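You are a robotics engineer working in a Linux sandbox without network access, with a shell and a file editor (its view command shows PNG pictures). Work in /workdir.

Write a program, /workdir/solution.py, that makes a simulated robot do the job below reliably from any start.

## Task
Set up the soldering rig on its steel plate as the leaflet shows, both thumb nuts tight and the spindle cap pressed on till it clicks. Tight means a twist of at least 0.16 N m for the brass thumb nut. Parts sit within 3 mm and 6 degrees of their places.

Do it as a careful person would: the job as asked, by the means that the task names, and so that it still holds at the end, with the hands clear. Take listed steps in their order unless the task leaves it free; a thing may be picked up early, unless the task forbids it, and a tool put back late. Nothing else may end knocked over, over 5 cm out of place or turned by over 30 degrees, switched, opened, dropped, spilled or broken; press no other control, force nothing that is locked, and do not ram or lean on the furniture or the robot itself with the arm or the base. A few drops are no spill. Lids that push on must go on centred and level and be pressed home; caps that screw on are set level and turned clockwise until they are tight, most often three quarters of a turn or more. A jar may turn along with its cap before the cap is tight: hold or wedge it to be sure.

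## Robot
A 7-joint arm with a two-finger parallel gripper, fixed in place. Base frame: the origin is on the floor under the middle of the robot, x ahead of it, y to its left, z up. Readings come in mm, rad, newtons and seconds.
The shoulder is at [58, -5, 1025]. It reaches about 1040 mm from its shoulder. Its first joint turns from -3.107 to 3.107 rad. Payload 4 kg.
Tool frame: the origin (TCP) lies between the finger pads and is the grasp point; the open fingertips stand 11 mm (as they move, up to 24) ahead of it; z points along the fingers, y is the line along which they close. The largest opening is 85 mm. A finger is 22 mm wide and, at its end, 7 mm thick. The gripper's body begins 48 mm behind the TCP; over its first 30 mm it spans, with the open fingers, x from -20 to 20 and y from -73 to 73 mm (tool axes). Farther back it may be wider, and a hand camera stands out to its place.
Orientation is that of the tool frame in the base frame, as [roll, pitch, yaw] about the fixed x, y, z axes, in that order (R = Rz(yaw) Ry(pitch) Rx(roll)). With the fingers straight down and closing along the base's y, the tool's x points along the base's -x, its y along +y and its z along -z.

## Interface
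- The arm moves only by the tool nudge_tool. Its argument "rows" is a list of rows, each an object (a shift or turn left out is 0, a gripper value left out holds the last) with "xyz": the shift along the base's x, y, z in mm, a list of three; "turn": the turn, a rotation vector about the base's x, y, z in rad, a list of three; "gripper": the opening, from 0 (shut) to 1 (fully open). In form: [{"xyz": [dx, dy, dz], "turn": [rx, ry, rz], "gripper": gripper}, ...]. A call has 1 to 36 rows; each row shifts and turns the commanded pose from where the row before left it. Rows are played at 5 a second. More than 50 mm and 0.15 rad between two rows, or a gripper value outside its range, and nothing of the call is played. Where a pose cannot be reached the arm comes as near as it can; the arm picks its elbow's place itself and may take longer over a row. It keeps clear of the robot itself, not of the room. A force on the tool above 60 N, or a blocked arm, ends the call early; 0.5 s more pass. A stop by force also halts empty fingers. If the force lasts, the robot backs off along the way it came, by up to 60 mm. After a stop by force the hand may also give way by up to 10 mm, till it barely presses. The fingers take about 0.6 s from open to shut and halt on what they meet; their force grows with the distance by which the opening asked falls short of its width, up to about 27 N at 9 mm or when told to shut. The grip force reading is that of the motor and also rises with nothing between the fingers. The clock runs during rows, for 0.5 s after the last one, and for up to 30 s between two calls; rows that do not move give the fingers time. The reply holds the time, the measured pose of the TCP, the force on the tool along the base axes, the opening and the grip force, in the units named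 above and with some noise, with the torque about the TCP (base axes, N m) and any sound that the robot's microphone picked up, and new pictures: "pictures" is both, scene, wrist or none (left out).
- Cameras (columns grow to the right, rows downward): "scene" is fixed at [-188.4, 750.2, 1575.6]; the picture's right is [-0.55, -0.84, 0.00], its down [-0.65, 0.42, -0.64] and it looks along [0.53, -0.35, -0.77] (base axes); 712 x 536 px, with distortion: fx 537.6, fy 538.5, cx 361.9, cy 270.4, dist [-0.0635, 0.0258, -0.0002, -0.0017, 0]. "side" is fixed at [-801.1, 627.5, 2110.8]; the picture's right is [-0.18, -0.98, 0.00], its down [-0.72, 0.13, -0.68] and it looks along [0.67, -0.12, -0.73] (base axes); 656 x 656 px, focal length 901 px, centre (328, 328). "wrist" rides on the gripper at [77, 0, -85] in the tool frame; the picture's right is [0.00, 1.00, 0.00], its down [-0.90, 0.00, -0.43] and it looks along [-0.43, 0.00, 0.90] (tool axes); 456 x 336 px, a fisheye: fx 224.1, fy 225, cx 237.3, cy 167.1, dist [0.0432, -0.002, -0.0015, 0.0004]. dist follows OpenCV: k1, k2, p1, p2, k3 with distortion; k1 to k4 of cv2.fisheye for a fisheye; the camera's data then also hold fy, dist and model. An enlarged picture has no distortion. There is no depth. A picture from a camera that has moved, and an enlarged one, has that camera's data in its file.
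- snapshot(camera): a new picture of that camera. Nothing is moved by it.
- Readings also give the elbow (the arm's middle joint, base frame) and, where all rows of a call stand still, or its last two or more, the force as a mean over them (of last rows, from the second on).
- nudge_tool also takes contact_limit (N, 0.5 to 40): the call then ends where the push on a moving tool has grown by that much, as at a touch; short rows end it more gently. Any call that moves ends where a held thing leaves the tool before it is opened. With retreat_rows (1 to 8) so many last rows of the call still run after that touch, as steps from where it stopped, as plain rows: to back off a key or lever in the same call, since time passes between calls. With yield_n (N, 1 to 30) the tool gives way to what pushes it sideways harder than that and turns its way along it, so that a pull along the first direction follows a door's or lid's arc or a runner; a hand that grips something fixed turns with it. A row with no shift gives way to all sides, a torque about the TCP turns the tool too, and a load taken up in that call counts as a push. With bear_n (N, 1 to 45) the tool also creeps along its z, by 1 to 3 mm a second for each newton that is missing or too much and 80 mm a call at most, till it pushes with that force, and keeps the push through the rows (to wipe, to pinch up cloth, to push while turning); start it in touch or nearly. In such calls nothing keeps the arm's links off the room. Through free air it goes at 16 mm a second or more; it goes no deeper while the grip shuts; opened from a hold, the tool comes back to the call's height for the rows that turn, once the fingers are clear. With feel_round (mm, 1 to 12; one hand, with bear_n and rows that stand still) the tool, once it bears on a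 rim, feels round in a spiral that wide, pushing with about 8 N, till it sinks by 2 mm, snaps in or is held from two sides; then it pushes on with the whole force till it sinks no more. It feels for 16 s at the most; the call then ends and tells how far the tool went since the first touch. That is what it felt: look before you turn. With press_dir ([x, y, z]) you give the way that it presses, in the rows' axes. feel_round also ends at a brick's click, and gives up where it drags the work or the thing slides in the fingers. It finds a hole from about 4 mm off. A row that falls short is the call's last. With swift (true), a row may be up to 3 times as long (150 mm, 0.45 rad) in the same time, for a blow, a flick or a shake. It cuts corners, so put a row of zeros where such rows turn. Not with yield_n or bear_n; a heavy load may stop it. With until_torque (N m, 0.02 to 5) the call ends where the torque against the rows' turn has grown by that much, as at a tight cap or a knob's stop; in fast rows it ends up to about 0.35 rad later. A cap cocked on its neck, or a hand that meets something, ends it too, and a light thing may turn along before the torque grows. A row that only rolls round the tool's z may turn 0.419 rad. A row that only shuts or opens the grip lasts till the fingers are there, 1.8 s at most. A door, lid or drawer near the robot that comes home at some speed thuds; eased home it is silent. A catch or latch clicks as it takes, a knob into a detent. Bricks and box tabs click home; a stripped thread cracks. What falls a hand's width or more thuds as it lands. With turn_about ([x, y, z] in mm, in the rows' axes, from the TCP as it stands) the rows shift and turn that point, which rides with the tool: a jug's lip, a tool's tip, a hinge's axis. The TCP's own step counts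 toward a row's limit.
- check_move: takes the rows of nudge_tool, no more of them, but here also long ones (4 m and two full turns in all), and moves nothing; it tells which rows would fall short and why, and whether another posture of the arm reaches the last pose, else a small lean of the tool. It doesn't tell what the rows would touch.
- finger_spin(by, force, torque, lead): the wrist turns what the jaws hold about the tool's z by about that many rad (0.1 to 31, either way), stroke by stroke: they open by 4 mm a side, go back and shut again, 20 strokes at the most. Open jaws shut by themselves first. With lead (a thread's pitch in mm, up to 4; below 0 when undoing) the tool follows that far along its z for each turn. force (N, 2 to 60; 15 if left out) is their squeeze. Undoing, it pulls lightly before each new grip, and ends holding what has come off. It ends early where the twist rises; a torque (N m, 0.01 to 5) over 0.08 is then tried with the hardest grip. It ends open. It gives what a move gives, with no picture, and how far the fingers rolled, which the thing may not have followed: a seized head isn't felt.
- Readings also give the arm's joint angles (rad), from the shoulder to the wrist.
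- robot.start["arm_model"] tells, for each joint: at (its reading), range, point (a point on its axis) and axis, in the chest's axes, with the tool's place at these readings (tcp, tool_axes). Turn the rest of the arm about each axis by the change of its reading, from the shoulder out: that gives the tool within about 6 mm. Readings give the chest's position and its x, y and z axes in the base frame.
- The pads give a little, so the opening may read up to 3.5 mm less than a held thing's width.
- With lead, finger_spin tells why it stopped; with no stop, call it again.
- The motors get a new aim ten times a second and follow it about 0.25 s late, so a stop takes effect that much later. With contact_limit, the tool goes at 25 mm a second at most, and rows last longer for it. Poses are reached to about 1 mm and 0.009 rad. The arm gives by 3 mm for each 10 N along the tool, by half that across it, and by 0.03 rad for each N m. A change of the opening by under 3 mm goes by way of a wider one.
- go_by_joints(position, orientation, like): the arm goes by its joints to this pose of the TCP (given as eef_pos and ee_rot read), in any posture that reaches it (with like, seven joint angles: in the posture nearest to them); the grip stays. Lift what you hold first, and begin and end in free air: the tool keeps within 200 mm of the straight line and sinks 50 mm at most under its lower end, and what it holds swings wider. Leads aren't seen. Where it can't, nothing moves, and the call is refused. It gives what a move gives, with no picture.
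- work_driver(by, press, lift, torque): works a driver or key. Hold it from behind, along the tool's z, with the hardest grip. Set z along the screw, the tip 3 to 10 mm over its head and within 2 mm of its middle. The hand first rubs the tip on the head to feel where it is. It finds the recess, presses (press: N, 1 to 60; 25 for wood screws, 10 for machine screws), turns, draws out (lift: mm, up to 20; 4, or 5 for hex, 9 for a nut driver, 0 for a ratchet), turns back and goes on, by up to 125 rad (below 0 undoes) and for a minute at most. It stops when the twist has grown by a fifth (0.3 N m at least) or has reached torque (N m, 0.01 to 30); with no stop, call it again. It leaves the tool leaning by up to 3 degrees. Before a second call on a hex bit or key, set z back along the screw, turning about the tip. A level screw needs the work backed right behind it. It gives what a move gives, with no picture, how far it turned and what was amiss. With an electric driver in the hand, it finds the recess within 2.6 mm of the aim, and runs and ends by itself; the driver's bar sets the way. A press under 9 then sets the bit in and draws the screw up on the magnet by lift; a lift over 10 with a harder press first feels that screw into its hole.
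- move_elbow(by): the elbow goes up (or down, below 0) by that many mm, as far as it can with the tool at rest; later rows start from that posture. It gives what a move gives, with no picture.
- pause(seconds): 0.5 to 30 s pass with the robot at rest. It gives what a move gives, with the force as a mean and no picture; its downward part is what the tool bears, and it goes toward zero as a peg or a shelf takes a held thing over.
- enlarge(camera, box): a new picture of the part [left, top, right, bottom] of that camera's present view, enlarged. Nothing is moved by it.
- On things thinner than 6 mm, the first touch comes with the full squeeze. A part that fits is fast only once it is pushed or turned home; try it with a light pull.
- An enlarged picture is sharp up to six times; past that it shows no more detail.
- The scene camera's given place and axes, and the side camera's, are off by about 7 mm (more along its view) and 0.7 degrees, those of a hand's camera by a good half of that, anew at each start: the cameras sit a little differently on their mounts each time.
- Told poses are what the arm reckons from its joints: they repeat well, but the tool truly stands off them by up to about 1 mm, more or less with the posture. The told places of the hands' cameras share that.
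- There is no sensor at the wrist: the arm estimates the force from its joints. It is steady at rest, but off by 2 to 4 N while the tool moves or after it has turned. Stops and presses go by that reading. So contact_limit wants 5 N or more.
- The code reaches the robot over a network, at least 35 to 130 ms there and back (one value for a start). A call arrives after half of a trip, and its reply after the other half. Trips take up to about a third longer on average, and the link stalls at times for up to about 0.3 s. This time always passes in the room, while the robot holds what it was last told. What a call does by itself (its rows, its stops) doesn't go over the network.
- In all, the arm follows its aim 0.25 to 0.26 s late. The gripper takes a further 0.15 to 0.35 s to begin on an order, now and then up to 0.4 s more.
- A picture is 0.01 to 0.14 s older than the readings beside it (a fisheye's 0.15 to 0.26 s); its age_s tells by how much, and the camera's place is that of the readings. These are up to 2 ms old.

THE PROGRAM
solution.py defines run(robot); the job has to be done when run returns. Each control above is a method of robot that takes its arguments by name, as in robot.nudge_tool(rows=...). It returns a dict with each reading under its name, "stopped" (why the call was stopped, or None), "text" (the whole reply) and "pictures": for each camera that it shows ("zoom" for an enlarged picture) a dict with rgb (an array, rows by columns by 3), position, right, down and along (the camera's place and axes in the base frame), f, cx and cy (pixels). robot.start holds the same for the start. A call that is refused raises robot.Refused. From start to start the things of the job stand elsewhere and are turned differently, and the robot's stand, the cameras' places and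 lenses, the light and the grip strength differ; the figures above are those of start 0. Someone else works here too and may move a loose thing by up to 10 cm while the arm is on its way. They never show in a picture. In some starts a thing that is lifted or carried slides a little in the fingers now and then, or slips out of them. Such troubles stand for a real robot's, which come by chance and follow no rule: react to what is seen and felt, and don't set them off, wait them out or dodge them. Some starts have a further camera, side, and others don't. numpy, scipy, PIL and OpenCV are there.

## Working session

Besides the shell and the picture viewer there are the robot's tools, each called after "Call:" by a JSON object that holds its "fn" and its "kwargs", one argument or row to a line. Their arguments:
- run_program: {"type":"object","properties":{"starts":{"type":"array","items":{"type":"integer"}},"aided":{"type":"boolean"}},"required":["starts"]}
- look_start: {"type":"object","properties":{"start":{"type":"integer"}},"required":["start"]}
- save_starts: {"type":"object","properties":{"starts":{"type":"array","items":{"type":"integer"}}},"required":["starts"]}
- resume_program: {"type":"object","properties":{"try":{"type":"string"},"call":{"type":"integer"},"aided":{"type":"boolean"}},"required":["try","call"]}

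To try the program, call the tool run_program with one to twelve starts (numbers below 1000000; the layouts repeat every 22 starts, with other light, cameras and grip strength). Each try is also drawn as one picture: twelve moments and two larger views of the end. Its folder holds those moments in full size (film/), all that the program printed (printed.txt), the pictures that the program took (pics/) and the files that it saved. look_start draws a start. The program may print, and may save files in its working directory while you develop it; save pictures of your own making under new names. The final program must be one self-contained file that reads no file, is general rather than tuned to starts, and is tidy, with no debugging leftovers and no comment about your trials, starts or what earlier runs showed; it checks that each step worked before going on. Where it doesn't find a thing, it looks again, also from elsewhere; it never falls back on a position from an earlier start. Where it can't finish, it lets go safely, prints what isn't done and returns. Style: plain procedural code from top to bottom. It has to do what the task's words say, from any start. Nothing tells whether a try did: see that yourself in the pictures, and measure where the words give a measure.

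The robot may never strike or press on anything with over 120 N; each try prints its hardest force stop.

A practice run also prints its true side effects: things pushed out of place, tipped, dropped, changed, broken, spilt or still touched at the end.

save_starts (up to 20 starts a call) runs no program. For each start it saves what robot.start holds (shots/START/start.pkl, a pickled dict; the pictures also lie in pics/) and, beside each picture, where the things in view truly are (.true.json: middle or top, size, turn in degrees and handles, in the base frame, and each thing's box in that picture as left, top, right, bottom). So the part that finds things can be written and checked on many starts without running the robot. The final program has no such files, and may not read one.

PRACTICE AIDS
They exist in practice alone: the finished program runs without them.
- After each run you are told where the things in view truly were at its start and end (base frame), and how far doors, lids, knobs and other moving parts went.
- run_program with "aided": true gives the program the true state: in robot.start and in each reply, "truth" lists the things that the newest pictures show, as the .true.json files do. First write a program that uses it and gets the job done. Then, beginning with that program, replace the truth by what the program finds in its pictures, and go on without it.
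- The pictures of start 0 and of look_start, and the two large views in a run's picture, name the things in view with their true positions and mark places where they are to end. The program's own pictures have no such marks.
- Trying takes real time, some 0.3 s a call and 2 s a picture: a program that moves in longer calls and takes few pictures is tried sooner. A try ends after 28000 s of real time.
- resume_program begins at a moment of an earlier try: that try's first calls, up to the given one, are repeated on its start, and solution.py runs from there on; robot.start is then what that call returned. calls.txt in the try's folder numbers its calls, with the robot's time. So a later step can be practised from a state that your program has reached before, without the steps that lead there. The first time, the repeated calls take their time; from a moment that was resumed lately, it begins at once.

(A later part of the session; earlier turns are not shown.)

```bash
. /workdir/env.sh; cat src/00_head.py src/05_debug.py src/10_geom.py src/15_parts.py
```

```text
"""Sets up the soldering rig on its steel plate. Lengths are in mm, angles in rad, poses are 4x4 matrices."""
import functools
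import itertools

import cv2
import numpy as np
from numpy.linalg import inv, norm
from scipy.spatial import ConvexHull
from scipy.spatial.transform import Rotation

TABLE = 740.0
SHOULDER = np.array([58.0, -5.0, 1025.0])
UPPER_ARM, FOREARM, WRIST_TO_TCP = 420.8, 314.3, 309.5
CAMERA_MOUNT = np.array([[0, -0.902257, -0.431199, 76.9], [1, 0, 0, 0],
                         [0, -0.431199, 0.902257, -84.15], [0, 0, 0, 1]])

# Tones against the bare table, as logarithms: brightness, red over green, blue over green, play in brightness.
COLOURS = {"table": (0.0, 0.0, 0.0, 0.2), "white": (-0.05, 0.01, -0.01, 0.2), "tinned": (0.0, -0.03, 0.03, 0.25),
           "grey": (-0.38, -0.03, 0.025, 0.2), "shiny": (-0.3, -0.02, 0.01, 0.5), "steel": (-0.7, -0.07, 0.09, 0.2),
           "black": (-1.3, -0.01, 0.01, 0.3), "amber": (-0.55, 0.26, -1.1, 0.25), "brass": (-0.75, 0.2, -0.9, 0.35),
           "glare": (-0.1, 0.08, -0.65, 0.25), "pressed": (-0.27, -0.035, 0.01, 0.27),
           "wool": (-1.2, 0.2, -0.88, 0.35), "sponge": (-0.4, 0.13, -0.75, 0.2), "red": (-0.9, 0.93, -0.2, 0.3),
           "orange": (-0.8, 0.53, -0.5, 0.25), "green": (-0.85, -0.38, -0.18, 0.25),
           "blue": (-0.67, -0.38, 0.35, 0.25), "laminate": (-0.55, -0.28, 0.24, 0.3), "wood": (-0.43, 0.2, -0.3, 0.25),
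           "any": (0.0, 0.0, 0.0, 1.0)}

LAYER = {name: k for k, name in enumerate([*COLOURS, "ground", "busy", "edges"])}

now = {"offset": np.zeros(3), "mount error": np.eye(4), "heard": ""}
things = []


import pickle, time #D
np.set_printoptions(precision=2, suppress=True, linewidth=200) #D
DEBUG = dict(calls=0, shown=0) #D
def say(*a): #D
    print(f"[{DEBUG['calls']}]", *[round(float(x), 2) if isinstance(x, (float, np.floating)) else x for x in a]) #D
class Counting: #D
    def __init__(self, robot): self.robot, self.start, self.Refused = robot, robot.start, robot.Refused #D
    def __getattr__(self, name): #D
        def call(**kw): #D
            DEBUG["calls"] += 1 #D
            reply = getattr(self.robot, name)(**kw) #D
            if reply.get("truth"): DEBUG["truth"] = reply["truth"] #D
            extra = [l for l in reply["text"].split("\n") if l.split(":")[0] not in KNOWN_LINES] if name not in ("enlarge", "snapshot", "check_move") else [] #D
            if extra: say("   +", name, extra) #D
            if reply.get("stopped"): say("   >", name, reply.get("stopped")[:70]) #D
            return reply #D
        return call #D
def show(view, some, tag): #D
    im = np.ascontiguousarray(np.clip(view["rgb"][..., ::-1] * 1.3, 0, 255).astype("u1")) #D
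    for thing in some: #D
        _, px, _, w = edge_points(view, SHAPES[thing["name"]], camera(view) @ thing["pose"], 200, covers(view, [thing])) #D
        for q, ww in zip(px, w): cv2.circle(im, tuple(int(v) for v in np.round(q * 16)), 9, (255, 0, 255) if ww > .5 else (255, 255, 0), -1, cv2.LINE_AA, 4) #D
    cv2.putText(im, f"{DEBUG['calls']} {tag}", (4, 16), 0, .55, (0, 0, 255), 2) #D
    cv2.imwrite(f"d{DEBUG['calls']:04d}_{tag}.jpg", im) #D
def save_state(tag): #D
    pickle.dump((DEBUG["calls"], {k: (v.astype("f2") if "room" in k or k == "remoteness" else v) for k, v in now.items()}, things), open(f"state_{tag}.pkl", "wb")); say("STATE", tag) #D
def six(T): return np.r_[T[:3, 3], np.degrees(Rotation.from_matrix(T[:3, :3]).as_rotvec())] #D
KNOWN_LINES = ("clock", "eef_pos", "ee_rot", "ft_force", "mean force", "ft_torque", "width", "gripper_force", "joint angles", "elbow", "chest position", "chest axes", "joints allow a turn about the tool's z of", "stopped", "fingers rolled", "strokes", "truth") #D
TRUE_NAMES = dict(plate="base plate", spacer="spacer", carrier="carrier", board="board", clamp="clamp", nut="nut", cradle="cradle", dish="dish", jar="jar", tin="wool tin", sponge="sponge", spindle="reel spindle", spool="spool", cap="cap", iron="cordless") #D
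def true_error(thing): #D
    same = [t for t in DEBUG.get("truth", []) if TRUE_NAMES[thing["name"]] in t["name"]] #D
    if not same: return "" #D
    t = min(same, key=lambda t: norm(t["centre"] - middle_of(thing))) #D
    return f"TRUE d={np.round(t['centre'] - middle_of(thing), 1)} tilt={t['tilt']}/{np.degrees(lean_of(thing['pose'])):.0f}" #D
# ---------------------------------------------------------------- poses and meshes

def pose(position=(0, 0, 0), turn=(0, 0, 0)):
    """A 4x4 pose from a position and a rotation vector."""
    T = np.eye(4)
    T[:3, :3] = cv2.Rodrigues(np.array(turn, float))[0]
    T[:3, 3] = position
    return T


def flat(x, y, z, yaw=0.0):
    return pose((x, y, z), (0, 0, yaw))


def apply(T, points):
    return (np.reshape(points, (-1, 3)) @ T[:3, :3].T + T[:3, 3]).reshape(np.shape(points))


def moved(T, shift=(0, 0, 0), turn=(0, 0, 0)):
    """T shifted along, and turned on the spot about, the axes of its parent frame."""
    out = pose(turn=turn) @ T
    out[:3, 3] = T[:3, 3] + shift
    return out


def turn_between(A, B):
    return Rotation.from_matrix(B[:3, :3] @ A[:3, :3].T).as_rotvec()


def close_to(A, B, shift, turn):
    return norm((A - B)[:3, 3]) < shift and norm(turn_between(A, B)) < turn


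def yaw_of(T):
    return np.arctan2(T[1, 0], T[0, 0])


def lean_of(T):
    return np.arccos(np.clip(T[2, 2], -1, 1))


def wrap(angle):
    return (angle + np.pi) % (2 * np.pi) - np.pi


def ring(a, b, r, z, x=0.0, y=0.0):
    """A level rectangle with half sides a and b and corner radius r."""
    quarter = np.repeat(np.arange(4), 9)
    angle = (quarter + np.tile(np.linspace(0, 1, 9), 4)) * np.pi / 2
    return np.c_[x + np.array([1, -1, -1, 1])[quarter] * (a - r) + r * np.cos(angle),
                 y + np.array([1, 1, -1, -1])[quarter] * (b - r) + r * np.sin(angle),
                 np.full(36, z)]


def skin(colour, rings, T=np.eye(4)):
    """Coloured triangles that join the rings, taken up the outside and down the inside."""
    colours = colour.split() if " " in colour else [colour] * (len(rings) - 1)
    out = []
    for low, high, name in zip(rings, rings[1:], colours):
        low, high = apply(T, low), apply(T, high)
        low_next, high_next = np.roll(low, -1, 0), np.roll(high, -1, 0)
        out += [(t, name) for t in np.stack([low, low_next, high_next], 1)]
        out += [(t, name) for t in np.stack([low, high_next, high], 1)]
    return out


def lathe(colour, profile, x=0.0, y=0.0, T=np.eye(4)):
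    return skin(colour, [ring(r, r, r, z, x, y) for r, z in profile], T)


def block(colour, a, b, bottom, top, x=0.0, y=0.0, r=0.0, T=np.eye(4)):
    return skin(colour, [ring(0, 0, 0, bottom, x, y), ring(a, b, r, bottom, x, y),
                         ring(a, b, r, top, x, y), ring(0, 0, 0, top, x, y)], T)


def patch(colour, a, b, r, z, x=0.0, y=0.0):
    """A flat mark on a top face, such as the mouth of a hole."""
    return skin(colour, [ring(a, b, r, z + 0.02, x, y), ring(0, 0, 0, z + 0.02, x, y)])


def mesh(triangles):
    """Faces and edges of a shape. An edge's weight says how plainly it shows as a crease."""
    tri = np.array([t for t, _ in triangles])
    colour = np.array([LAYER[c] for _, c in triangles])
    normal = np.cross(tri[:, 1] - tri[:, 0], tri[:, 2] - tri[:, 0])
    area = np.linalg.norm(normal, axis=1)
    real = area > 1e-6
    tri, colour, normal, area = tri[real], colour[real], normal[real] / area[real, None], area[real]
    sides = {}
    for face, corners in enumerate((np.round(tri + 1e-5, 3) + 0.0).tolist()):
        for k in range(3):
            key = frozenset((tuple(corners[k]), tuple(corners[k - 1])))
            sides.setdefault(key, [tri[face, [k, k - 1]]]).append(face)
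    ends = np.array([s[0] for s in sides.values()])
    faces = np.array([(s[1], s[-1]) for s in sides.values()])
    bend = (normal[faces[:, 0]] * normal[faces[:, 1]]).sum(1)
    border = (faces[:, 0] == faces[:, 1]) | (colour[faces[:, 0]] != colour[faces[:, 1]])
    keep = border | (bend < 0.9999)
    return dict(tri=tri, colour=colour, normal=normal, offset=(tri[:, 0] * normal).sum(1), area=area,
                ends=ends[keep], faces=faces[keep],
                crease=np.where(border, 1.0, 0.35 * (bend < 0.88))[keep],
                corners=np.unique(np.round(tri.reshape(-1, 3), 2), axis=0))


# ---------------------------------------------------------------- the parts, each in its own frame, standing on z = 0

STUDS = [(-100.0, -48.0), (24.0, -48.0)]
PLATE_TOP = 10.0


def plate_shape():
    t = PLATE_TOP
    faces = block("steel", 120, 88, 0, t, r=8)
    for x, y in STUDS:
        faces += lathe("steel shiny shiny shiny", [(3, t), (3, 40), (3, 48.8), (2, 50.7), (0, 50.7)], x, y)
    for x in (22, 54):
        faces += lathe("steel shiny shiny", [(3, t), (3, 15.5), (1.85, 17.5), (0, 17.5)], x, 72)
    for x, outer in ((-8, 26.6), (62, 20.05)):
        faces += lathe("steel", [(outer, t), (outer, 16.2), (outer - 1.3, 16.2), (outer - 3, 14.5), (outer - 3, t)], x, 22)
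    faces += lathe("steel shiny shiny black", [(10, t), (10, 24.3), (5.45, 24.3), (4.25, 23.1), (4.25, t)], 86, -44)
    frame = ((30.3, 2.5, t), (30.3, 2.5, 14), (29, 1, 14), (27.5, 0, 12.5), (27.5, 0, t))
    return faces + skin("steel", [ring(a, a, r, z, -84, 22) for a, r, z in frame])


def carrier_shape():
    faces = block("green", 75, 28, 0, 5.8)
    for i in (1, -1):
        faces += patch("any", 3.6, 3.6, 3.6, 5.8, 62 * i)
        for k, (a, b, x, y) in itertools.product((1, -1), ((5, 4.5, 51.3, 11.7), (10, 1.6, 30, 26.4))):
            levels = ((a, b, 5.8), (a - 0.9, b - 0.9, 9), (0, 0, 9))
            faces += skin("green", [ring(u, v, 0, z, x * i, y * k) for u, v, z in levels])
    return faces


def board_shape():
    return (block("laminate", 46, 24.5, 0, 0.8) + block("tinned", 11, 5.5, 0.8, 2.4, -25, 14.5)
            + block("black", 7.1, 7.1, 0.8, 1.5, -25, -2) + block("tinned", 5.9, 6.4, 0.8, 2.2, 30, 12.5))


def clamp_shape():
    nose = [ring(3, 6.95, 0, 13.7, -4.8), ring(0.95, 6.1, 0, 23, -2.85), ring(0, 0, 0, 23, -2.85)]
    return (block("red", 11.35, 6.95, 0, 7.8, 2.35) + patch("any", 3.8, 3.8, 3.8, 7.8)
            + skin("red", nose, pose(turn=(0, np.pi / 2, 0))))


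def cradle_shape():
    faces = block("grey", 40, 14, 0, 7.8)
    for i in (1, -1):
        faces += patch("any", 3.6, 3.6, 3.6, 7.8, 16 * i)
        for k in (1, -1):
            foot = ring(3.05, 7, 0, 7.8, 34.15 * i, 7 * k)
            top = np.c_[foot[:, :2], 22 + 13.4 * np.abs(foot[:, 1]) / 14]
            faces += skin("grey", [foot, top, 0 * top + top.mean(0)])
    return faces


def dish_shape():
    levels = ((0, 0), (27.1, 0), (27.1, 12.5), (26.3, 12.5), (24.9, 11), (24.9, 3), (0, 3))
    return skin("pressed", [ring(a, a, max(a - 21.9, 0), z) for a, z in levels])


def iron_shape():
    along = pose((0, 0, 9.5), (0, np.pi / 2, 0))
    angles = np.pi / 8 + np.arange(8) * np.pi / 4
    handle = [np.c_[r * np.cos(angles), r * np.sin(angles), np.full(8, x)]
              for r, x in ((0, -90), (7.8, -90), (10.28, -86), (10.28, 15.5), (0, 15.5))]
    front = [(9, 15.5), (5.8, 27.4), (3.2, 27.4), (3.2, 70.5), (2.2, 70.5), (0.3, 91)]
    return skin("amber", handle, along) + lathe("black black shiny shiny shiny", front, T=along)


def fingertip(width):
    """How far the fingertips stand ahead of the TCP at this opening."""
    return np.sqrt(57.5 ** 2 - (width / 2 - 5.5) ** 2) - 32.5


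def pad_shape():
    """A finger's pad: its gripping face is z = 0 and its tip is y = 0."""
    rims = [np.r_[ring(11, 18.75, 0, z, 0, 18.75)[:18], ring(11, 18.75, 5, z, 0, 18.75)[18:]] for z in (0, 1.55, 6.6)]
    return skin("black black steel steel", [ring(0, 0, 0, 0, 0, 18.75), *rims, ring(0, 0, 0, 6.6, 0, 18.75)])


def finger_shape():
    """The links that carry a pad, in the pad's frame."""
    levels = ((0, 0, 10), (13, 7.5, 10), (13, 12, 35), (13, 15.5, 48), (20, 25, 75), (0, 0, 75))
    return skin("black", [ring(a, b, 0, z, 0, -b) for a, b, z in levels], pose(turn=(-np.pi / 2, 0, 0)))


def pad_pose(width, side):
    return flat(0, 0, 0, (1 - side) * np.pi / 2) @ pose((0, width / 2 + 0.12, fingertip(width)), (-np.pi / 2, 0, 0))


SHAPES = {name: mesh(faces) for name, faces in {
    "plate": plate_shape(),
    "spacer": lathe("black", [(3.45, 1), (4.5, 0), (8, 0), (8, 18), (4.5, 18), (3.45, 17), (3.45, 1)]),
    "carrier": carrier_shape(),
    "board": board_shape(),
    "clamp": clamp_shape(),
    "nut": lathe("brass brass brass brass brass any",
                 [(3.35, 0), (7, 0), (7, 3.3), (12, 3.3), (12, 12.7), (3.35, 12.7), (3.35, 0)]),
    "cradle": cradle_shape(),
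    "dish": dish_shape(),
    "jar": lathe("white white orange white white white white",
                 [(0, 0), (16.9, 0), (16.9, 6), (16.9, 25), (16.9, 26.2), (17.3, 26.2), (17.3, 38), (0, 39.5)]),
    "tin": lathe("grey grey grey wool wool", [(0, 0), (23.1, 0), (23.1, 22.7), (21.5, 22.7), (19, 26.7), (0, 30)]),
    "sponge": block("sponge", 23.5, 23.5, 0, 16.5, r=3.8),
    "spindle": lathe("shiny", [(0, 0), (3.9, 0), (3.9, 10.2), (8, 10.2), (8, 13.4), (4, 13.4), (4, 51.3),
                               (2.85, 53.6), (0, 53.6)]),
    "spool": lathe("blue blue blue shiny blue blue blue any any",
                   [(4.6, 0), (25, 0), (25, 2.4), (21.2, 2.4), (21.2, 25.6), (25, 25.6), (25, 28), (5.5, 28),
                    (4.6, 27), (4.6, 0)]),
    "cap": lathe("black", [(0, 0), (9, 0), (9, 12), (0, 13.5)]),
    "iron": iron_shape(),
    "pad": pad_shape(),
    "finger": finger_shape()}.items()}

# How many turns about its upright bring a part onto itself; 0 for a round part.
SYMMETRY = {"plate": 1, "spacer": 0, "carrier": 2, "board": 1, "clamp": 1, "nut": 0, "cradle": 2, "dish": 4, "jar": 0,
            "tin": 0, "sponge": 4, "spindle": 0, "spool": 0, "cap": 0, "iron": 1}
```

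```bash
. /workdir/env.sh; cat src/20_arm.py src/25_look.py src/30_fit.py
```

```text
# ---------------------------------------------------------------- moving the arm

DOWN = np.diag([-1.0, 1, -1, 1])


def bearing(point):
    return np.arctan2(point[1] - SHOULDER[1], point[0] - SHOULDER[0])


def distance_out(point):
    return np.hypot(point[0] - SHOULDER[0], point[1] - SHOULDER[1])


def stance(bearing_angle, out, z, heading, tilt=0.0, roll=0.0):
    """A hand pose given round the shoulder.

    Heading is the way the camera looks, counted from straight out; tilt raises the camera's side of the hand.
    """
    return (flat(*SHOULDER[:2], 0, bearing_angle) @ flat(out, 0, z, heading)
            @ pose(turn=(0, tilt, 0)) @ pose(turn=(roll, 0, 0)) @ DOWN)


def stance_of(T):
    """The figures that stance() makes T from, with the heading in the range that the last joint covers."""
    yaw, tilt, roll = Rotation.from_matrix((T @ DOWN)[:3, :3]).as_euler("ZYX")
    way = bearing(T[:3, 3])
    return np.array([way, distance_out(T[:3, 3]), T[2, 3], (yaw - way) % (2 * np.pi) - 2 * np.pi, tilt, roll])


def strain(hands):
    """How near these hand poses bring the arm, elbow up, to its limits: 0 is at ease, from 1 on is out of reach."""
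    across, closing, along = np.moveaxis(hands[..., :3, :3], -1, 0)
    wrist = hands[..., :3, 3] - WRIST_TO_TCP * along - SHOULDER
    span = norm(wrist, axis=-1, keepdims=True)
    up = [0, 0, 1] - wrist * wrist[..., 2:] / span ** 2
    foot = np.minimum((span ** 2 + UPPER_ARM ** 2 - FOREARM ** 2) / (2 * span), UPPER_ARM)
    forearm = wrist * (1 - foot / span) - np.sqrt(UPPER_ARM ** 2 - foot ** 2) * up / norm(up, axis=-1, keepdims=True)
    hinge = np.cross(forearm, along)
    bend = np.arctan2(norm(hinge, axis=-1), (forearm * along).sum(-1))
    roll = np.arctan2((hinge * across).sum(-1), -(hinge * closing).sum(-1))
    span = span[..., 0]
    return np.max([0 * span, (span - 690) / 36, (290 - span) / 38, (bend - 1.7) / 0.25, (0.5 - bend) / 0.35,
                   (np.abs(roll) - 2.2) / 0.45], 0)


def hand_is_at(hand):
    now["hand"] = hand
    for thing in things:
        if "held" in thing:
            thing["pose"] = hand @ thing["held"]


def note(reply):
    """Keep the readings of a reply."""
    hand = pose(reply["eef_pos"] + now["offset"], Rotation.from_euler("xyz", reply["ee_rot"]).as_rotvec())
    now.update(width=reply["width"], force=np.array(reply["ft_force"]), torque=np.array(reply["ft_torque"]),
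               joints=np.array(reply["joint angles"]), stopped=reply["stopped"], text=reply["text"])
    now["heard"] += str(reply.get("heard", ""))
    hand_is_at(hand)
    return reply


def rows_along(poses):
    return [dict(xyz=(b - a)[:3, 3].tolist(), turn=turn_between(a, b).tolist()) for a, b in zip(poses, poses[1:])]


def straight(start, goal, step=45.0):
    shift, turn = (goal - start)[:3, 3], turn_between(start, goal)
    count = int(max(norm(shift) / step, norm(turn) / 0.13)) + 1
    return rows_along([moved(start, shift * k, turn * k) for k in np.linspace(0, 1, count + 1)])


def swing(stances, step):
    """Poses about a step apart that lead round the shoulder through these stances."""
    poses = [stance(*stances[0])]
    for a, b in zip(stances, stances[1:]):
        change = np.abs(b - a)
        far = np.hypot(change[0] * max(a[1], b[1]), norm(change[1:3]))
        count = int(max(far, 330 * norm([abs((b - a)[[0, 3]].sum()), change[4:].sum()])) / step) + 1
        poses += [stance(*(a + (b - a) * k / count)) for k in range(1, count + 1)]
    return poses


def play(robot, rows, rest=0, **options):
    """Play rows, then rest for some rows. Tells whether they ran to their end."""
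    rows = rows + [dict(xyz=[0, 0, 0])] * rest
    for first in range(0, len(rows), 36):
        if note(robot.nudge_tool(rows=rows[first:first + 36], **options))["stopped"]:
            return False
    return True


def set_opening(robot, width):
    play(robot, [dict(gripper=float(np.clip((width + 0.3) / 85.2, 0, 1)))], rest=2)


def unfold(robot, goal):
    """Go by the joints to a pose, in the posture with the elbow up."""
    like = [bearing(goal[:3, 3]), 0.5, 0, 1.3, 0, 1.3, wrap(stance_of(goal)[3] + np.pi)]
    note(robot.go_by_joints(position=(goal[:3, 3] - now["offset"]).tolist(), like=[float(q) for q in like],
                            orientation=Rotation.from_matrix(goal[:3, :3]).as_euler("xyz").tolist()))


# ---------------------------------------------------------------- taking pictures

def view_of(picture):
    told = pose(picture["position"], Rotation.from_matrix(
        np.c_[picture["right"], picture["down"], picture["along"]]).as_rotvec())
    return dict(rgb=picture["rgb"], f=picture["f"], centre=np.array([picture["cx"], picture["cy"]]),
                told=told, slopes=slopes(picture["rgb"], 1.0))


def look(robot, points):
    """An enlarged picture from the hand's camera that holds these points."""
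    lens = now["lens"]
    rays = apply(inv(now["hand"] @ CAMERA_MOUNT @ now["mount error"]), points)
    rays = rays[:, :2] / np.maximum(rays[:, 2:], 20)
    half = max(np.ptp(rays, axis=0).max() / 2, 0.17)
    window = (rays.max(0) + rays.min(0)) / 2 + half * np.stack(np.meshgrid([-1, 0, 1], [-1, 0, 1]), -1)
    matrix = np.array([[lens["f"], 0, lens["cx"]], [0, lens["fy"], lens["cy"]], [0, 0, 1]])
    u, v = cv2.fisheye.distortPoints(window, matrix, np.array(lens["dist"], float)).transpose(2, 0, 1)
    size = np.array(lens["rgb"].shape[1::-1])
    low = np.clip([u[:, 0].max(), v[0].max()], 0, size - 40)
    high = np.clip([u[:, 2].min(), v[2].min()], low + 40, size)
    view = view_of(robot.enlarge(camera="wrist", box=[int(round(b)) for b in (*low, *high)])["pictures"]["zoom"])
    view.update(hand=view["told"] @ inv(CAMERA_MOUNT), width=now["width"])
    now["offset"] = now["offset"] + (view["hand"] - now["hand"])[:3, 3]
    hand_is_at(view["hand"])
    return view


# ---------------------------------------------------------------- matching shapes to pictures

def project(view, points):
    """Pixels of points that are given in the camera's frame."""
    return view["f"] * points[..., :2] / np.maximum(points[..., 2:], 1e-3) + view["centre"]


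def in_picture(view, pixels, margin=2):
    (height, width), u, v = view["rgb"].shape[:2], pixels[..., 0], pixels[..., 1]
    return (u >= margin) & (v >= margin) & (u <= width - 1 - margin) & (v <= height - 1 - margin)


def facing(shape, T):
    """Which faces of a shape are turned to the camera."""
    return shape["offset"] + shape["normal"] @ (T[:3, 3] @ T[:3, :3]) < 0


def unhidden(points, bodies):
    """Which points the camera sees past the bodies, each a mesh with its pose in the camera's frame."""
    seen = points[:, 2] > 5
    u, v = points[:, :2].T / np.maximum(points[:, 2], 1e-3)
    for shape, T in bodies:
        front = facing(shape, T)
        tri, normal = apply(T, shape["tri"][front]), shape["normal"][front] @ T[:3, :3].T
        x, y, z = tri.T.copy()
        x, y = x / np.maximum(z, 1), y / np.maximum(z, 1)
        i, k = np.nonzero((u[:, None] > x.min(0)) & (u[:, None] < x.max(0)) & (z.min(0) > 1)
                          & (v[:, None] > y.min(0)) & (v[:, None] < y.max(0)))
        x, y = x[:, k] - u[i], y[:, k] - v[i]
        inside = (x * y[[1, 2, 0]] - y * x[[1, 2, 0]] <= 1e-12).all(0)
        i, k = i[inside], k[inside]
        share = (tri[k, 0] * normal[k]).sum(1) / np.minimum((points[i] * normal[k]).sum(1), -1e-9)
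        seen[i[share < 1 - 0.4 / points[i, 2]]] = False
    return seen


def edge_points(view, shape, T, count, covers=()):
    """Evenly spread points on the edges that show: (points on the shape, pixels, normals, weights)."""
    one, other = facing(shape, T)[shape["faces"].T]
    ends = apply(T, shape["ends"])
    weight = np.where(one != other, 1.0, shape["crease"] * one) * (ends[:, 0, 2] > 5) * (ends[:, 1, 2] > 5)
    along = project(view, ends[:, 1]) - project(view, ends[:, 0])
    length = np.linalg.norm(shape["ends"][:, 1] - shape["ends"][:, 0], axis=1) * (weight > 0)
    total = np.cumsum(length)
    spots = (np.arange(count) + 0.5) / count * total[-1]
    k = np.minimum(np.searchsorted(total, spots), len(total) - 1)
    share = ((total[k] - spots) / np.maximum(length[k], 1e-9))[:, None]
    points = shape["ends"][k, 0] * share + shape["ends"][k, 1] * (1 - share)
    pixels = project(view, apply(T, points))
    normals = along[k, ::-1] * [1, -1] / np.maximum(np.linalg.norm(along[k], axis=1), 1e-9)[:, None]
    keep = (weight[k] > 0) & in_picture(view, pixels) & unhidden(apply(T, points), [(shape, T), *covers])
    return points[keep], pixels[keep], normals[keep], weight[k][keep]


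def sample(image, pixels):
    pixels = pixels.astype(np.float32)
    return cv2.remap(image, pixels[..., 0], pixels[..., 1], cv2.INTER_LINEAR, borderMode=cv2.BORDER_REPLICATE)


def slopes(rgb, blur):
    """Slopes across and down the picture, as whole numbers, and the slope that its grain alone reaches."""
    smooth = cv2.GaussianBlur(np.sqrt(rgb.astype(np.float32) + 8), (0, 0), blur)
    across, down = (cv2.Sobel(smooth, cv2.CV_32F, dx, 1 - dx, scale=500) for dx in (1, 0))
    grain = np.percentile(np.sqrt((across[::3, ::3] ** 2 + down[::3, ::3] ** 2).sum(2)), 35)
    return across.astype(np.int16), down.astype(np.int16), max(2.0 * float(grain), 200)


def edges_near(view, pixels, normals, reach):
    """Picture edges that run like the model's, along each normal: their offsets and their plainness."""
    steps = np.arange(-np.ceil(reach) - 1, np.ceil(reach) + 2)
    line = pixels[:, None] + steps[None, :, None] * normals[:, None]
    across, down, grain = view["slopes"]
    gx, gy = (sample(slope, line).astype(float) for slope in (across, down))
    slope = np.sqrt(((gx * normals[:, None, :1] + gy * normals[:, None, 1:]) ** 2).sum(2))
    aligned = slope ** 2 / ((gx ** 2 + gy ** 2).sum(2) + 1e-9)
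    before, here, after = slope[:, :-2], slope[:, 1:-1], slope[:, 2:]
    peak = (here > before) & (here >= after) & in_picture(view, line[:, 1:-1])
    offset = steps[1:-1] + peak * 0.5 * (before - after) / np.minimum(before - 2 * here + after, -1e-9)
    plain = peak * aligned[:, 1:-1] ** 3 * here ** 2 / (here ** 2 + (2 * grain) ** 2)
    return offset, plain * (0.5 + 0.5 * here / (here.max(1, keepdims=True) + 1e-9))


def fit(terms, spread, blurs, count=400):
    """Find the parameters that lay the shapes' edges on the pictures' edges.

    A term is (view, mesh, parameters -> pose in the camera's frame, covering bodies); spread is how far each
    parameter may be off, and blurs are the shrinking distances (mm) within which edges attract.
    """
    x = np.zeros(len(spread))
    stiffness = np.diag(1 / np.square(spread))
    for blur in blurs:
        matches = []
        for view, shape, place, covers in terms:
            T = place(x)
            points, pixels, normals, weight = edge_points(view, shape, T, count, covers)
            if len(points) < 8:
                continue
            size = np.median(apply(T, points)[:, 2]) / view["f"]
            width = max(blur / size, 0.7)
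            rates = [((project(view, apply(place(x + step), points)) - pixels) * normals).sum(1) / step.sum()
                     for step in np.diag(spread) * 1e-3]
            matches.append((*edges_near(view, pixels, normals, 3 * width), np.array(rates).T, weight, width))
        change = np.zeros(len(x))
        for _ in range(6):
            A, b = stiffness.copy(), -stiffness @ x
            for offset, plain, rates, weight, width in matches:
                pull = plain * np.exp(-0.5 * ((offset - (rates @ change)[:, None]) / width) ** 2)
                total = pull.sum(1) + 1e-9
                trust = weight * total / (total + 0.3) / (4 + 2 * width ** 2)
                A += rates.T @ (trust[:, None] * rates)
                b += rates.T @ (trust * (pull * offset).sum(1) / total)
            change = np.linalg.solve(A, b)
        x = x + change
    return x


def support(view, shape, T, covers=(), slack=0.45):
    """The share of the shape's visible edges that the picture confirms, and how many points that rests on."""
    points, pixels, normals, weight = edge_points(view, shape, T, 400, covers)
    if len(points) < 8:
        return 0.0, 0
    width = max(slack * view["f"] / np.median(apply(T, points)[:, 2]), 1.0)
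    offset, plain = edges_near(view, pixels, normals, 2 * width)
    found = (plain * np.exp(-0.5 * (offset / width) ** 2)).max(1)
    return float(found @ weight / weight.sum()), len(points)
```

```bash
. /workdir/env.sh; cat src/40_find.py src/50_room.py
```

```text
# ---------------------------------------------------------------- finding things

def table_colour(rgb):
    """The colour of the brightest wide patches of a picture."""
    small = cv2.resize(rgb, None, fx=0.25, fy=0.25, interpolation=cv2.INTER_AREA).astype(np.float32)
    darkest = cv2.erode(small.min(2), np.ones((5, 5)))
    return np.median(small[darkest >= 0.93 * np.percentile(darkest, 92)], 0)


def tones(view, blur):
    """A picture's brightness, red over green and blue over green against the table's, as logarithms."""
    white = now["white"] * np.clip(table_colour(view["rgb"]).sum() / now["white"].sum(), 0.8, 1.25)
    tone = np.log(cv2.GaussianBlur(view["rgb"].astype(np.float32), (0, 0), blur) / white.astype(np.float32) + 0.05)
    return tone.mean(2), tone[..., 0] - tone[..., 1], tone[..., 2] - tone[..., 1]


def layers(view):
    """Maps from 0 to 255 of each colour, of bare ground, of edges near by, and of edges in eight directions."""
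    if "layers" not in view:
        light, red, blue = tones(view, 1.2)
        maps = view["layers"] = np.zeros((*light.shape, LAYER["edges"] + 8), np.uint8)
        for name, (l, r, b, play) in COLOURS.items():
            off = ((light - l) / play) ** 2 + ((red - r) ** 2 + (blue - b) ** 2) / (0.045 + 0.25 * np.hypot(r, b)) ** 2
            maps[..., LAYER[name]] = 255 * np.exp(-0.5 * off)
        maps[..., LAYER["brass"]] = np.maximum(maps[..., LAYER["brass"]], 0.8 * maps[..., LAYER["glare"]])
        maps[..., LAYER["ground"]] = np.maximum(maps[..., LAYER["table"]], maps[..., LAYER["wood"]])
        across, down, grain = map(np.float32, view["slopes"])
        whole = (across ** 2 + down ** 2).sum(2) + 1e-9
        pixels = np.stack(np.meshgrid(*map(np.arange, whole.shape[::-1])), -1)
        for k in range(8):
            way = np.float32([np.cos(k * np.pi / 8), np.sin(k * np.pi / 8)])
            slope = ((across * way[0] + down * way[1]) ** 2).sum(2)
            flanks = np.maximum(sample(slope, pixels + 3 * way), sample(slope, pixels - 3 * way))
            ridge = np.maximum(np.sqrt(slope) - np.sqrt(flanks), 0)
            plain = (slope / whole) ** 4 * ridge ** 2 / (ridge ** 2 + grain ** 2)
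            maps[..., LAYER["edges"] + k] = 255 * cv2.GaussianBlur(cv2.dilate(plain, np.ones((3, 3))), (0, 0), 1.0)
        maps[..., LAYER["busy"]] = cv2.dilate(maps[..., LAYER["edges"]:].max(2), np.ones((9, 9)))
    return view["layers"]


def camera(view):
    """From the base frame to the frame of the camera that took the view."""
    return inv(view["told"] @ now["mount error"])


def colour_spots(shape, turn, count):
    """Spots spread over the upper faces of a turned shape: (points, colours)."""
    share = shape["area"] * np.clip(shape["normal"] @ turn[2, :3] + 0.5, 0, 1)
    share *= shape["colour"] != LAYER["any"]
    face = np.searchsorted(np.cumsum(share) / share.sum(), (np.arange(count) + 0.5) / count)
    mix = np.random.default_rng(0).dirichlet([1, 1, 1], count)
    return apply(turn, (shape["tri"][face] * mix[..., None]).sum(1)), shape["colour"][face]


def read_off(view, places, points, layer):
    """For each place, the sum of the layers' values at these offsets from it, and how many were in the picture."""
    T, (height, width) = camera(view), view["rgb"].shape[:2]
    places, points = apply(T, places).astype(np.float32), (points @ T[:3, :3].T).astype(np.float32)
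    sums = np.zeros((2, len(places)))
    for first in range(0, len(places), 1000):
        x, y, z = (places[first:first + 1000, k, None] + points[:, k] for k in range(3))
        scale = np.float32(view["f"]) / np.maximum(z, 1)
        u, v = (np.rint(a * scale + np.float32(c)).astype(np.int32) for a, c in zip((x, y), view["centre"]))
        inside = (u >= 0) & (u < width) & (v >= 0) & (v < height)
        values = layers(view).take(((v * width + u) * layers(view).shape[2] + layer) * inside)
        sums[:, first:first + 1000] = (values * inside).sum(1) / 255, inside.sum(1)
    return sums


def likely_places(views, shape, turn, grid, floor):
    """How well each place suits a part, whichever way it points: its colours, on bare ground, with edges near."""
    points, colours = colour_spots(shape, turn, 100)
    radius = norm(apply(turn, shape["corners"])[:, :2], axis=1).max()
    core = np.nonzero(norm(points[:, :2], axis=1) < max(1.1 * np.ptp(points[:, :2], axis=0).min() / 2, 6))[0]
    core = core[np.linspace(0, len(core) - 1, 12).astype(int)]
    halo = ring(radius + 8, radius + 8, radius + 8, 0)[1::3]
    sums = np.zeros((3, 2, len(grid)))
    for view in views:
        near = in_picture(view, project(view, apply(camera(view), grid)), 0)
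        for k, probe in enumerate(((points[core], colours[core]), (halo, LAYER[floor]), (points[core], LAYER["busy"]))):
            sums[k][:, near] += read_off(view, grid[near], *probe)
    colour, ground, busy = sums[:, 0] / (sums[:, 1] + 2)
    return colour * (0.15 + ground) * (0.1 + busy if radius < 30 else 1)


def rough_scores(views, shape, turn, places, floor):
    """How well the pictures suit the colours and the edges of a turned shape at each place."""
    spots, colours = colour_spots(shape, turn, 50)
    corners = apply(turn, shape["corners"])
    ways = ring(1, 1, 1, 0)[1::2]
    halo = corners[(ways @ corners.T).argmax(1)] * [1, 1, 0] + 7 * ways
    sums = np.zeros((3, 2, len(places)))
    for view in views:
        pixels = project(view, apply(camera(view), places))
        tiles = np.where(in_picture(view, pixels, -20), (pixels + 20) // 125 @ [1, 10], -1)
        for tile in np.unique(tiles[tiles >= 0]):
            near = tiles == tile
            middle = places[near].mean(0)
            T = camera(view) @ moved(turn, middle)
            points, _, normals, weight = edge_points(view, shape, T, 90)
            shows = unhidden(apply(camera(view), np.r_[spots, halo] + middle), [(shape, T)])
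            way = np.rint(np.arctan2(normals[:, 1], normals[:, 0]) * 8 / np.pi).astype(int) % 8
            probes = ((spots[shows[:50]], colours[shows[:50]]), (halo[shows[50:]], LAYER[floor]),
                      (apply(turn, points[weight > 0.5]), LAYER["edges"] + way[weight > 0.5]))
            for k, probe in enumerate(probes):
                sums[k][:, near] += read_off(view, places[near], *probe)
    colour, ground, edges = sums[:, 0] / (sums[:, 1] + 4)
    return colour * (0.3 + 0.7 * ground) * edges ** 2


def guesses(views, name, turns, middle, radius, floors, count):
    """Rough poses at which the pictures speak for a part, the likeliest first. A floor is a height and a colour."""
    shape = SHAPES[name]
    size = np.ptp(shape["corners"], axis=0)[:2].min()
    span = np.arange(-radius, radius, np.clip(size / 14, 2.5, 5))
    level = np.stack(np.meshgrid(span + middle[0], span + middle[1], TABLE), -1).reshape(-1, 3)
    if "room" in now:
        level = level[room_at("remoteness", *level.T[:2]) < size / 2 + 22]
    for thing in loose():
        level = level[~within(level, corners_of(thing), 0)]
    likely = np.array([likely_places(views, shape, turns[0], level + [0, 0, z], floor) for z, floor in floors])
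    least = max(np.sort(likely, None)[-min(max(60000 // len(turns), 4000), likely.size)], 0.25 * likely.max())
    grids = [level[merit > least] + [0, 0, z] for merit, (z, _) in zip(likely, floors)]
    scores = np.array([np.concatenate([rough_scores(views, shape, turn, grid, floor) for grid, (_, floor) in zip(grids, floors)])
                       for turn in turns])
    grid, best, score = np.concatenate(grids), scores.argmax(0), scores.max(0)
    found = []
    while len(found) < count and score.max(initial=0) > 0.003:
        k = score.argmax()
        guess = dict(name=name, pose=moved(turns[best[k]], grid[k]))
        found += [guess["pose"]] * (not any(overlap(guess, other) for other in things if other["name"] != name or name != "plate"))
        score[norm((grid - grid[k])[:, :2], axis=1) < 0.7 * size] = 0
    return found


def resting(shape, turn):
    """The turned shape, set down on z = 0 with its middle over the origin."""
    corners = apply(turn, shape["corners"])
    return moved(turn, -np.r_[(corners.max(0) + corners.min(0))[:2] / 2, corners[:, 2].min()])


def upright_turns(name):
    shape, repeats = SHAPES[name], SYMMETRY[name]
    count = int(np.clip(0.7 * norm(np.ptp(shape["corners"], axis=0)[:2]), 24, 72)) // repeats if repeats else 1
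    return [resting(shape, flat(0, 0, 0, 2 * np.pi * k / count / max(repeats, 1))) for k in range(count)]


def toppled_turns(name):
    tips = [(0, k * np.pi / 4, 0) for k in (1, 2, 3, 4)] if SYMMETRY[name] == 0 else [(k * np.pi / 2, 0, 0) for k in (1, 2, 3)]
    return [resting(SHAPES[name], flat(0, 0, 0, yaw) @ pose(turn=tip))
            for tip in tips for yaw in np.arange(24) * np.pi / 12 if SYMMETRY[name] or tip[1] < 3 or yaw == 0]


def corners_of(thing):
    return apply(thing["pose"], SHAPES[thing["name"]]["corners"])


def covers(view, skip):
    """The fingers and the things that stand on the plate, which may hide others: meshes in the camera's frame."""
    bodies = [(name, view["hand"] @ pad_pose(view["width"], side)) for name in ("pad", "finger") for side in (1, -1)]
    bodies += [(thing["name"], thing["pose"]) for thing in things
               if all(thing is not other for other in skip) and ("seated" in thing or "held" in thing)]
    return [(SHAPES[name], camera(view) @ T) for name, T in bodies]


def refine(views, some, spread, blurs, frame=np.eye(4)):
    """Move some things, as one, to where they suit the pictures best.

    Spread is the play of the first of them: three shifts and three turns along the frame's axes.
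    """
    first = inv(frame) @ some[0]["pose"]

    def change(x):
        return frame @ moved(first, x[:3], x[3:]) @ inv(frame @ first)

    terms = [(view, SHAPES[thing["name"]], lambda x, C=camera(view), T=thing["pose"]: C @ change(x) @ T,
              [(SHAPES[other["name"]], camera(view) @ other["pose"]) for other in some if other is not thing]
              + covers(view, some)) for view in views for thing in some
             if in_picture(view, project(view, apply(camera(view), thing["pose"][:3, 3])), -250)]
    best = change(fit(terms, np.maximum(spread, 1e-4), blurs))
    for thing in some:
        thing["pose"] = best @ thing["pose"]


def agreement(views, thing):
    """How far the pictures' edges and colours bear out a thing's pose, from 0 to 1."""
    shape = SHAPES[thing["name"]]
    spots, colours = colour_spots(shape, thing["pose"], 150)
    edges, colour = np.zeros(2), np.zeros(2)
    for view in views:
        T, others = camera(view) @ thing["pose"], covers(view, [thing])
        share, count = support(view, shape, T, others)
        if count:
            edges += share * count, count
            shows = unhidden(apply(camera(view), spots), [(shape, T), *others])
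            colour += np.ravel(read_off(view, np.zeros((1, 3)), spots[shows], colours[shows]))
    thing["why"] = (edges[0] / (edges[1] + 20), colour[0] / (colour[1] + 5)) #D
    return (edges[0] / (edges[1] + 20)) ** 2 * np.sqrt(colour[0] / (colour[1] + 5))


def spill(views, thing):
    """How much of a thing's main colour goes on beyond its outline, as it does where the match is something larger."""
    shape, sums = SHAPES[thing["name"]], np.zeros((2, 2))
    layer = np.bincount(shape["colour"], shape["area"]).argmax()
    for view in views:
        corners = apply(camera(view), corners_of(thing))
        hull = cv2.convexHull(project(view, corners).astype(np.float32))[:, 0]
        if in_picture(view, hull).all():
            inside = cv2.fillConvexPoly(np.zeros(view["rgb"].shape[:2], np.uint8), hull.round().astype(np.int32), 1)
            away = signed_distance(inside) * corners[:, 2].mean() / view["f"]
            for k, zone in enumerate(((away > 2) & (away < 5), away < 0)):
                sums[k] += layers(view)[zone, layer].sum(), zone.sum()
    beyond, on_it = sums[:, 0] / (sums[:, 1] + 1)
    return beyond / (on_it + 1)


# ---------------------------------------------------------------- what stands in the hand's way

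RAY_STEP, RING_STEP = 0.003, 2.0
LEVELS = np.r_[-1, np.arange(0, 60, 1.0), np.arange(60, 120, 5), np.arange(120, 400, 20)]


def disc(size):
    return cv2.getStructuringElement(cv2.MORPH_ELLIPSE, (size, size))


def grown(mask, size):
    return cv2.dilate(mask.astype(np.uint8), disc(size)) > 0


def opened(mask, size):
    return cv2.morphologyEx(mask.astype(np.uint8), cv2.MORPH_OPEN, disc(size)) > 0


def outline_of(view, some):
    """The pixels that these things cover, with a margin."""
    covered = np.zeros(view["rgb"].shape[:2], np.uint8)
    for thing in some:
        corners = project(view, apply(camera(view) @ thing["pose"], SHAPES[thing["name"]]["corners"]))
        cv2.fillConvexPoly(covered, cv2.convexHull(corners.clip(-2000, 2000).astype(np.int32)), 1)
    return grown(covered, 17)


def within(places, points, margin):
    """Which places lie inside the convex outline of these points, seen from above."""
    inside = np.ones(places.shape[:-1], bool)
    for side in ConvexHull(points[:, :2]).equations:
        inside[inside] = places[inside][:, :2] @ side[:2] + side[2] < margin
    return inside


def behind_walls(places, table, wall):
    """Which places lie behind a wall: beyond a straight edge of the table that has the wall's colour next to it."""
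    behind = np.zeros(table.shape, bool)
    rim = table & grown(~table, 3) & grown(wall & ~table, 61)
    angles = np.radians(np.arange(0, 360, 0.5))
    ways = np.c_[np.cos(angles), np.sin(angles)]
    farthest = np.percentile(places[table][::160] @ ways.T, 97, axis=0)
    for _ in range(2):
        spots = places[rim & ~grown(behind, 41)]
        counts = np.array([np.histogram(spots @ way, 400, (0, 1200))[0] for way in ways])
        counts *= 3 * np.arange(400) > np.maximum(farthest, 100)[:, None]
        way, step = np.unravel_index(counts.argmax(), counts.shape)
        if counts.max() > 40:
            behind |= places @ ways[way] > 3 * step + 22
    return behind


def map_room(views):
    """Map the height of all that is not a part, on rays from the shoulder: tray, leads, leaflet, box, wall."""
    angles = now["bearing"] + RAY_STEP * np.arange(-500, 500)[:, None]
    out = RING_STEP * np.arange(600)
    grid = np.stack(np.broadcast_arrays(out * np.cos(angles), out * np.sin(angles), TABLE - SHOULDER[2]), -1)
    grid = (grid + SHOULDER).astype(np.float32)
    votes = np.zeros((*grid.shape[:2], 4), np.uint8)
    for view in views:
        light, red, _ = tones(view, 3.0)
        calm = cv2.dilate(np.abs(tones(view, 1.2)[0] - light), disc(9)) < 0.035
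        known = outline_of(view, things)
        wood, bare = (np.abs(red - 0.21) < 0.11) & (light > -1), (np.abs(red) < 0.04) & (light > -0.8)
        wide = opened(known | wood | bare & calm, 35)
        marks = np.dstack([known | (wood | bare) & calm, wide, wood & ~known, (np.abs(red + 0.1) < 0.06) & calm & ~known])
        for band, tally in zip(np.split(grid, 10), np.split(votes, 10)):
            pixels = project(view, apply(camera(view), band))
            tally += sample(marks.astype(np.uint8), pixels) * in_picture(view, pixels)[..., None]
    plain, wide, wood, wall = (votes > 0).transpose(2, 0, 1)
    _, label, stats, _ = cv2.connectedComponentsWithStats(wide.astype(np.uint8))
    table = label == 1 + stats[1:, cv2.CC_STAT_AREA].argmax()
    behind = behind_walls(grid[..., :2] - np.float32(SHOULDER[:2]), table, wall)
    beyond_front = (np.cumsum(table, 1) > 0) & ~grown(behind, 35)
    small, big = opened(~plain & beyond_front, 4), opened(~table & beyond_front, 27)
    thickness = cv2.distanceTransform(small.astype(np.uint8), cv2.DIST_L2, 5) * RING_STEP
    run_in = np.cumsum(big, 1)
    run_in -= np.maximum.accumulate(run_in * ~big, 1)
    room = np.max([np.clip(5 * thickness - 20, 7.9, 20) * small, np.maximum(80, 1.9 * RING_STEP * run_in) * big,
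                   500 * behind], 0)
    _, label, stats, _ = cv2.connectedComponentsWithStats(opened(wood & table, 3).astype(np.uint8))
    for k in np.nonzero(stats[1:, cv2.CC_STAT_AREA] > 100)[0] + 1:
        tray = within(grid, grid[label == k], 0) if stats[k, cv2.CC_STAT_AREA] > 3000 else label == k
        room = np.maximum(room, 7.9 * tray)
    for corners in now["stands"]:
        room = np.maximum(room, (corners[:, 2].min() - TABLE - 1) * within(grid, corners, -4))
    now.update(room=room, table=table & (room == 0), remoteness=RING_STEP * signed_distance(table))


def room_at(name, x, y):
    """The values of a map of the room at these places."""
    x, y = x - SHOULDER[0], y - SHOULDER[1]
    ray = np.rint(wrap(np.arctan2(y, x) - now["bearing"]) / RAY_STEP).astype(int) + 500
    return now[name][ray.clip(0, 999), np.rint(np.hypot(x, y) / RING_STEP).astype(int).clip(0, 599)]


def heights_round(middle, half, step, skip=None):
    """The height of everything but one thing above the table, on a square grid round a place."""
    x, y = np.meshgrid(*(m + np.arange(-half, half, step) for m in middle[:2]))
    parts = np.zeros(x.shape, np.float32)
    faces = np.concatenate([apply(thing["pose"], SHAPES[thing["name"]]["tri"]) for thing in things if thing is not skip])
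    faces = faces[np.abs(faces[:, :, :2] - middle[:2]).max(2).min(1) < half + 150]
    for face in faces[np.argsort(faces[:, :, 2].max(1))]:
        corners = np.rint((face[:, :2] - middle[:2] + half) / step * 8).astype(np.int32)
        cv2.fillConvexPoly(parts, corners, float(face[:, 2].max() - TABLE), shift=3)
    return np.maximum(parts, room_at("room", x, y))


def signed_distance(solid):
    solid = solid.astype(np.uint8)
    return (np.minimum(cv2.distanceTransform(1 - solid, cv2.DIST_L2, 5), 300)
            - np.minimum(cv2.distanceTransform(solid, cv2.DIST_L2, 5), 300))


def clearance_near(middle, skip=None):
    """A function that tells how far points near a place are, sideways, from what is as high as they are."""
    heights = heights_round(middle, 260, 1.0, skip)
    slices = np.empty((len(LEVELS), *heights.shape), np.int8)
    for k, level in enumerate(LEVELS):
        if k and not ((heights > LEVELS[k - 1]) & (heights <= level)).any():
            slices[k] = slices[k - 1]
        else:
            slices[k] = 5 * signed_distance(heights > level).clip(-25, 25)

    def clearance(points):
        column, row = np.moveaxis(np.rint(points[..., :2] - middle[:2] + 260).astype(int).clip(0, 519), -1, 0)
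        return slices[np.maximum(np.searchsorted(LEVELS, points[..., 2] - TABLE, "right") - 1, 0), row, column] / 5
    return clearance
```

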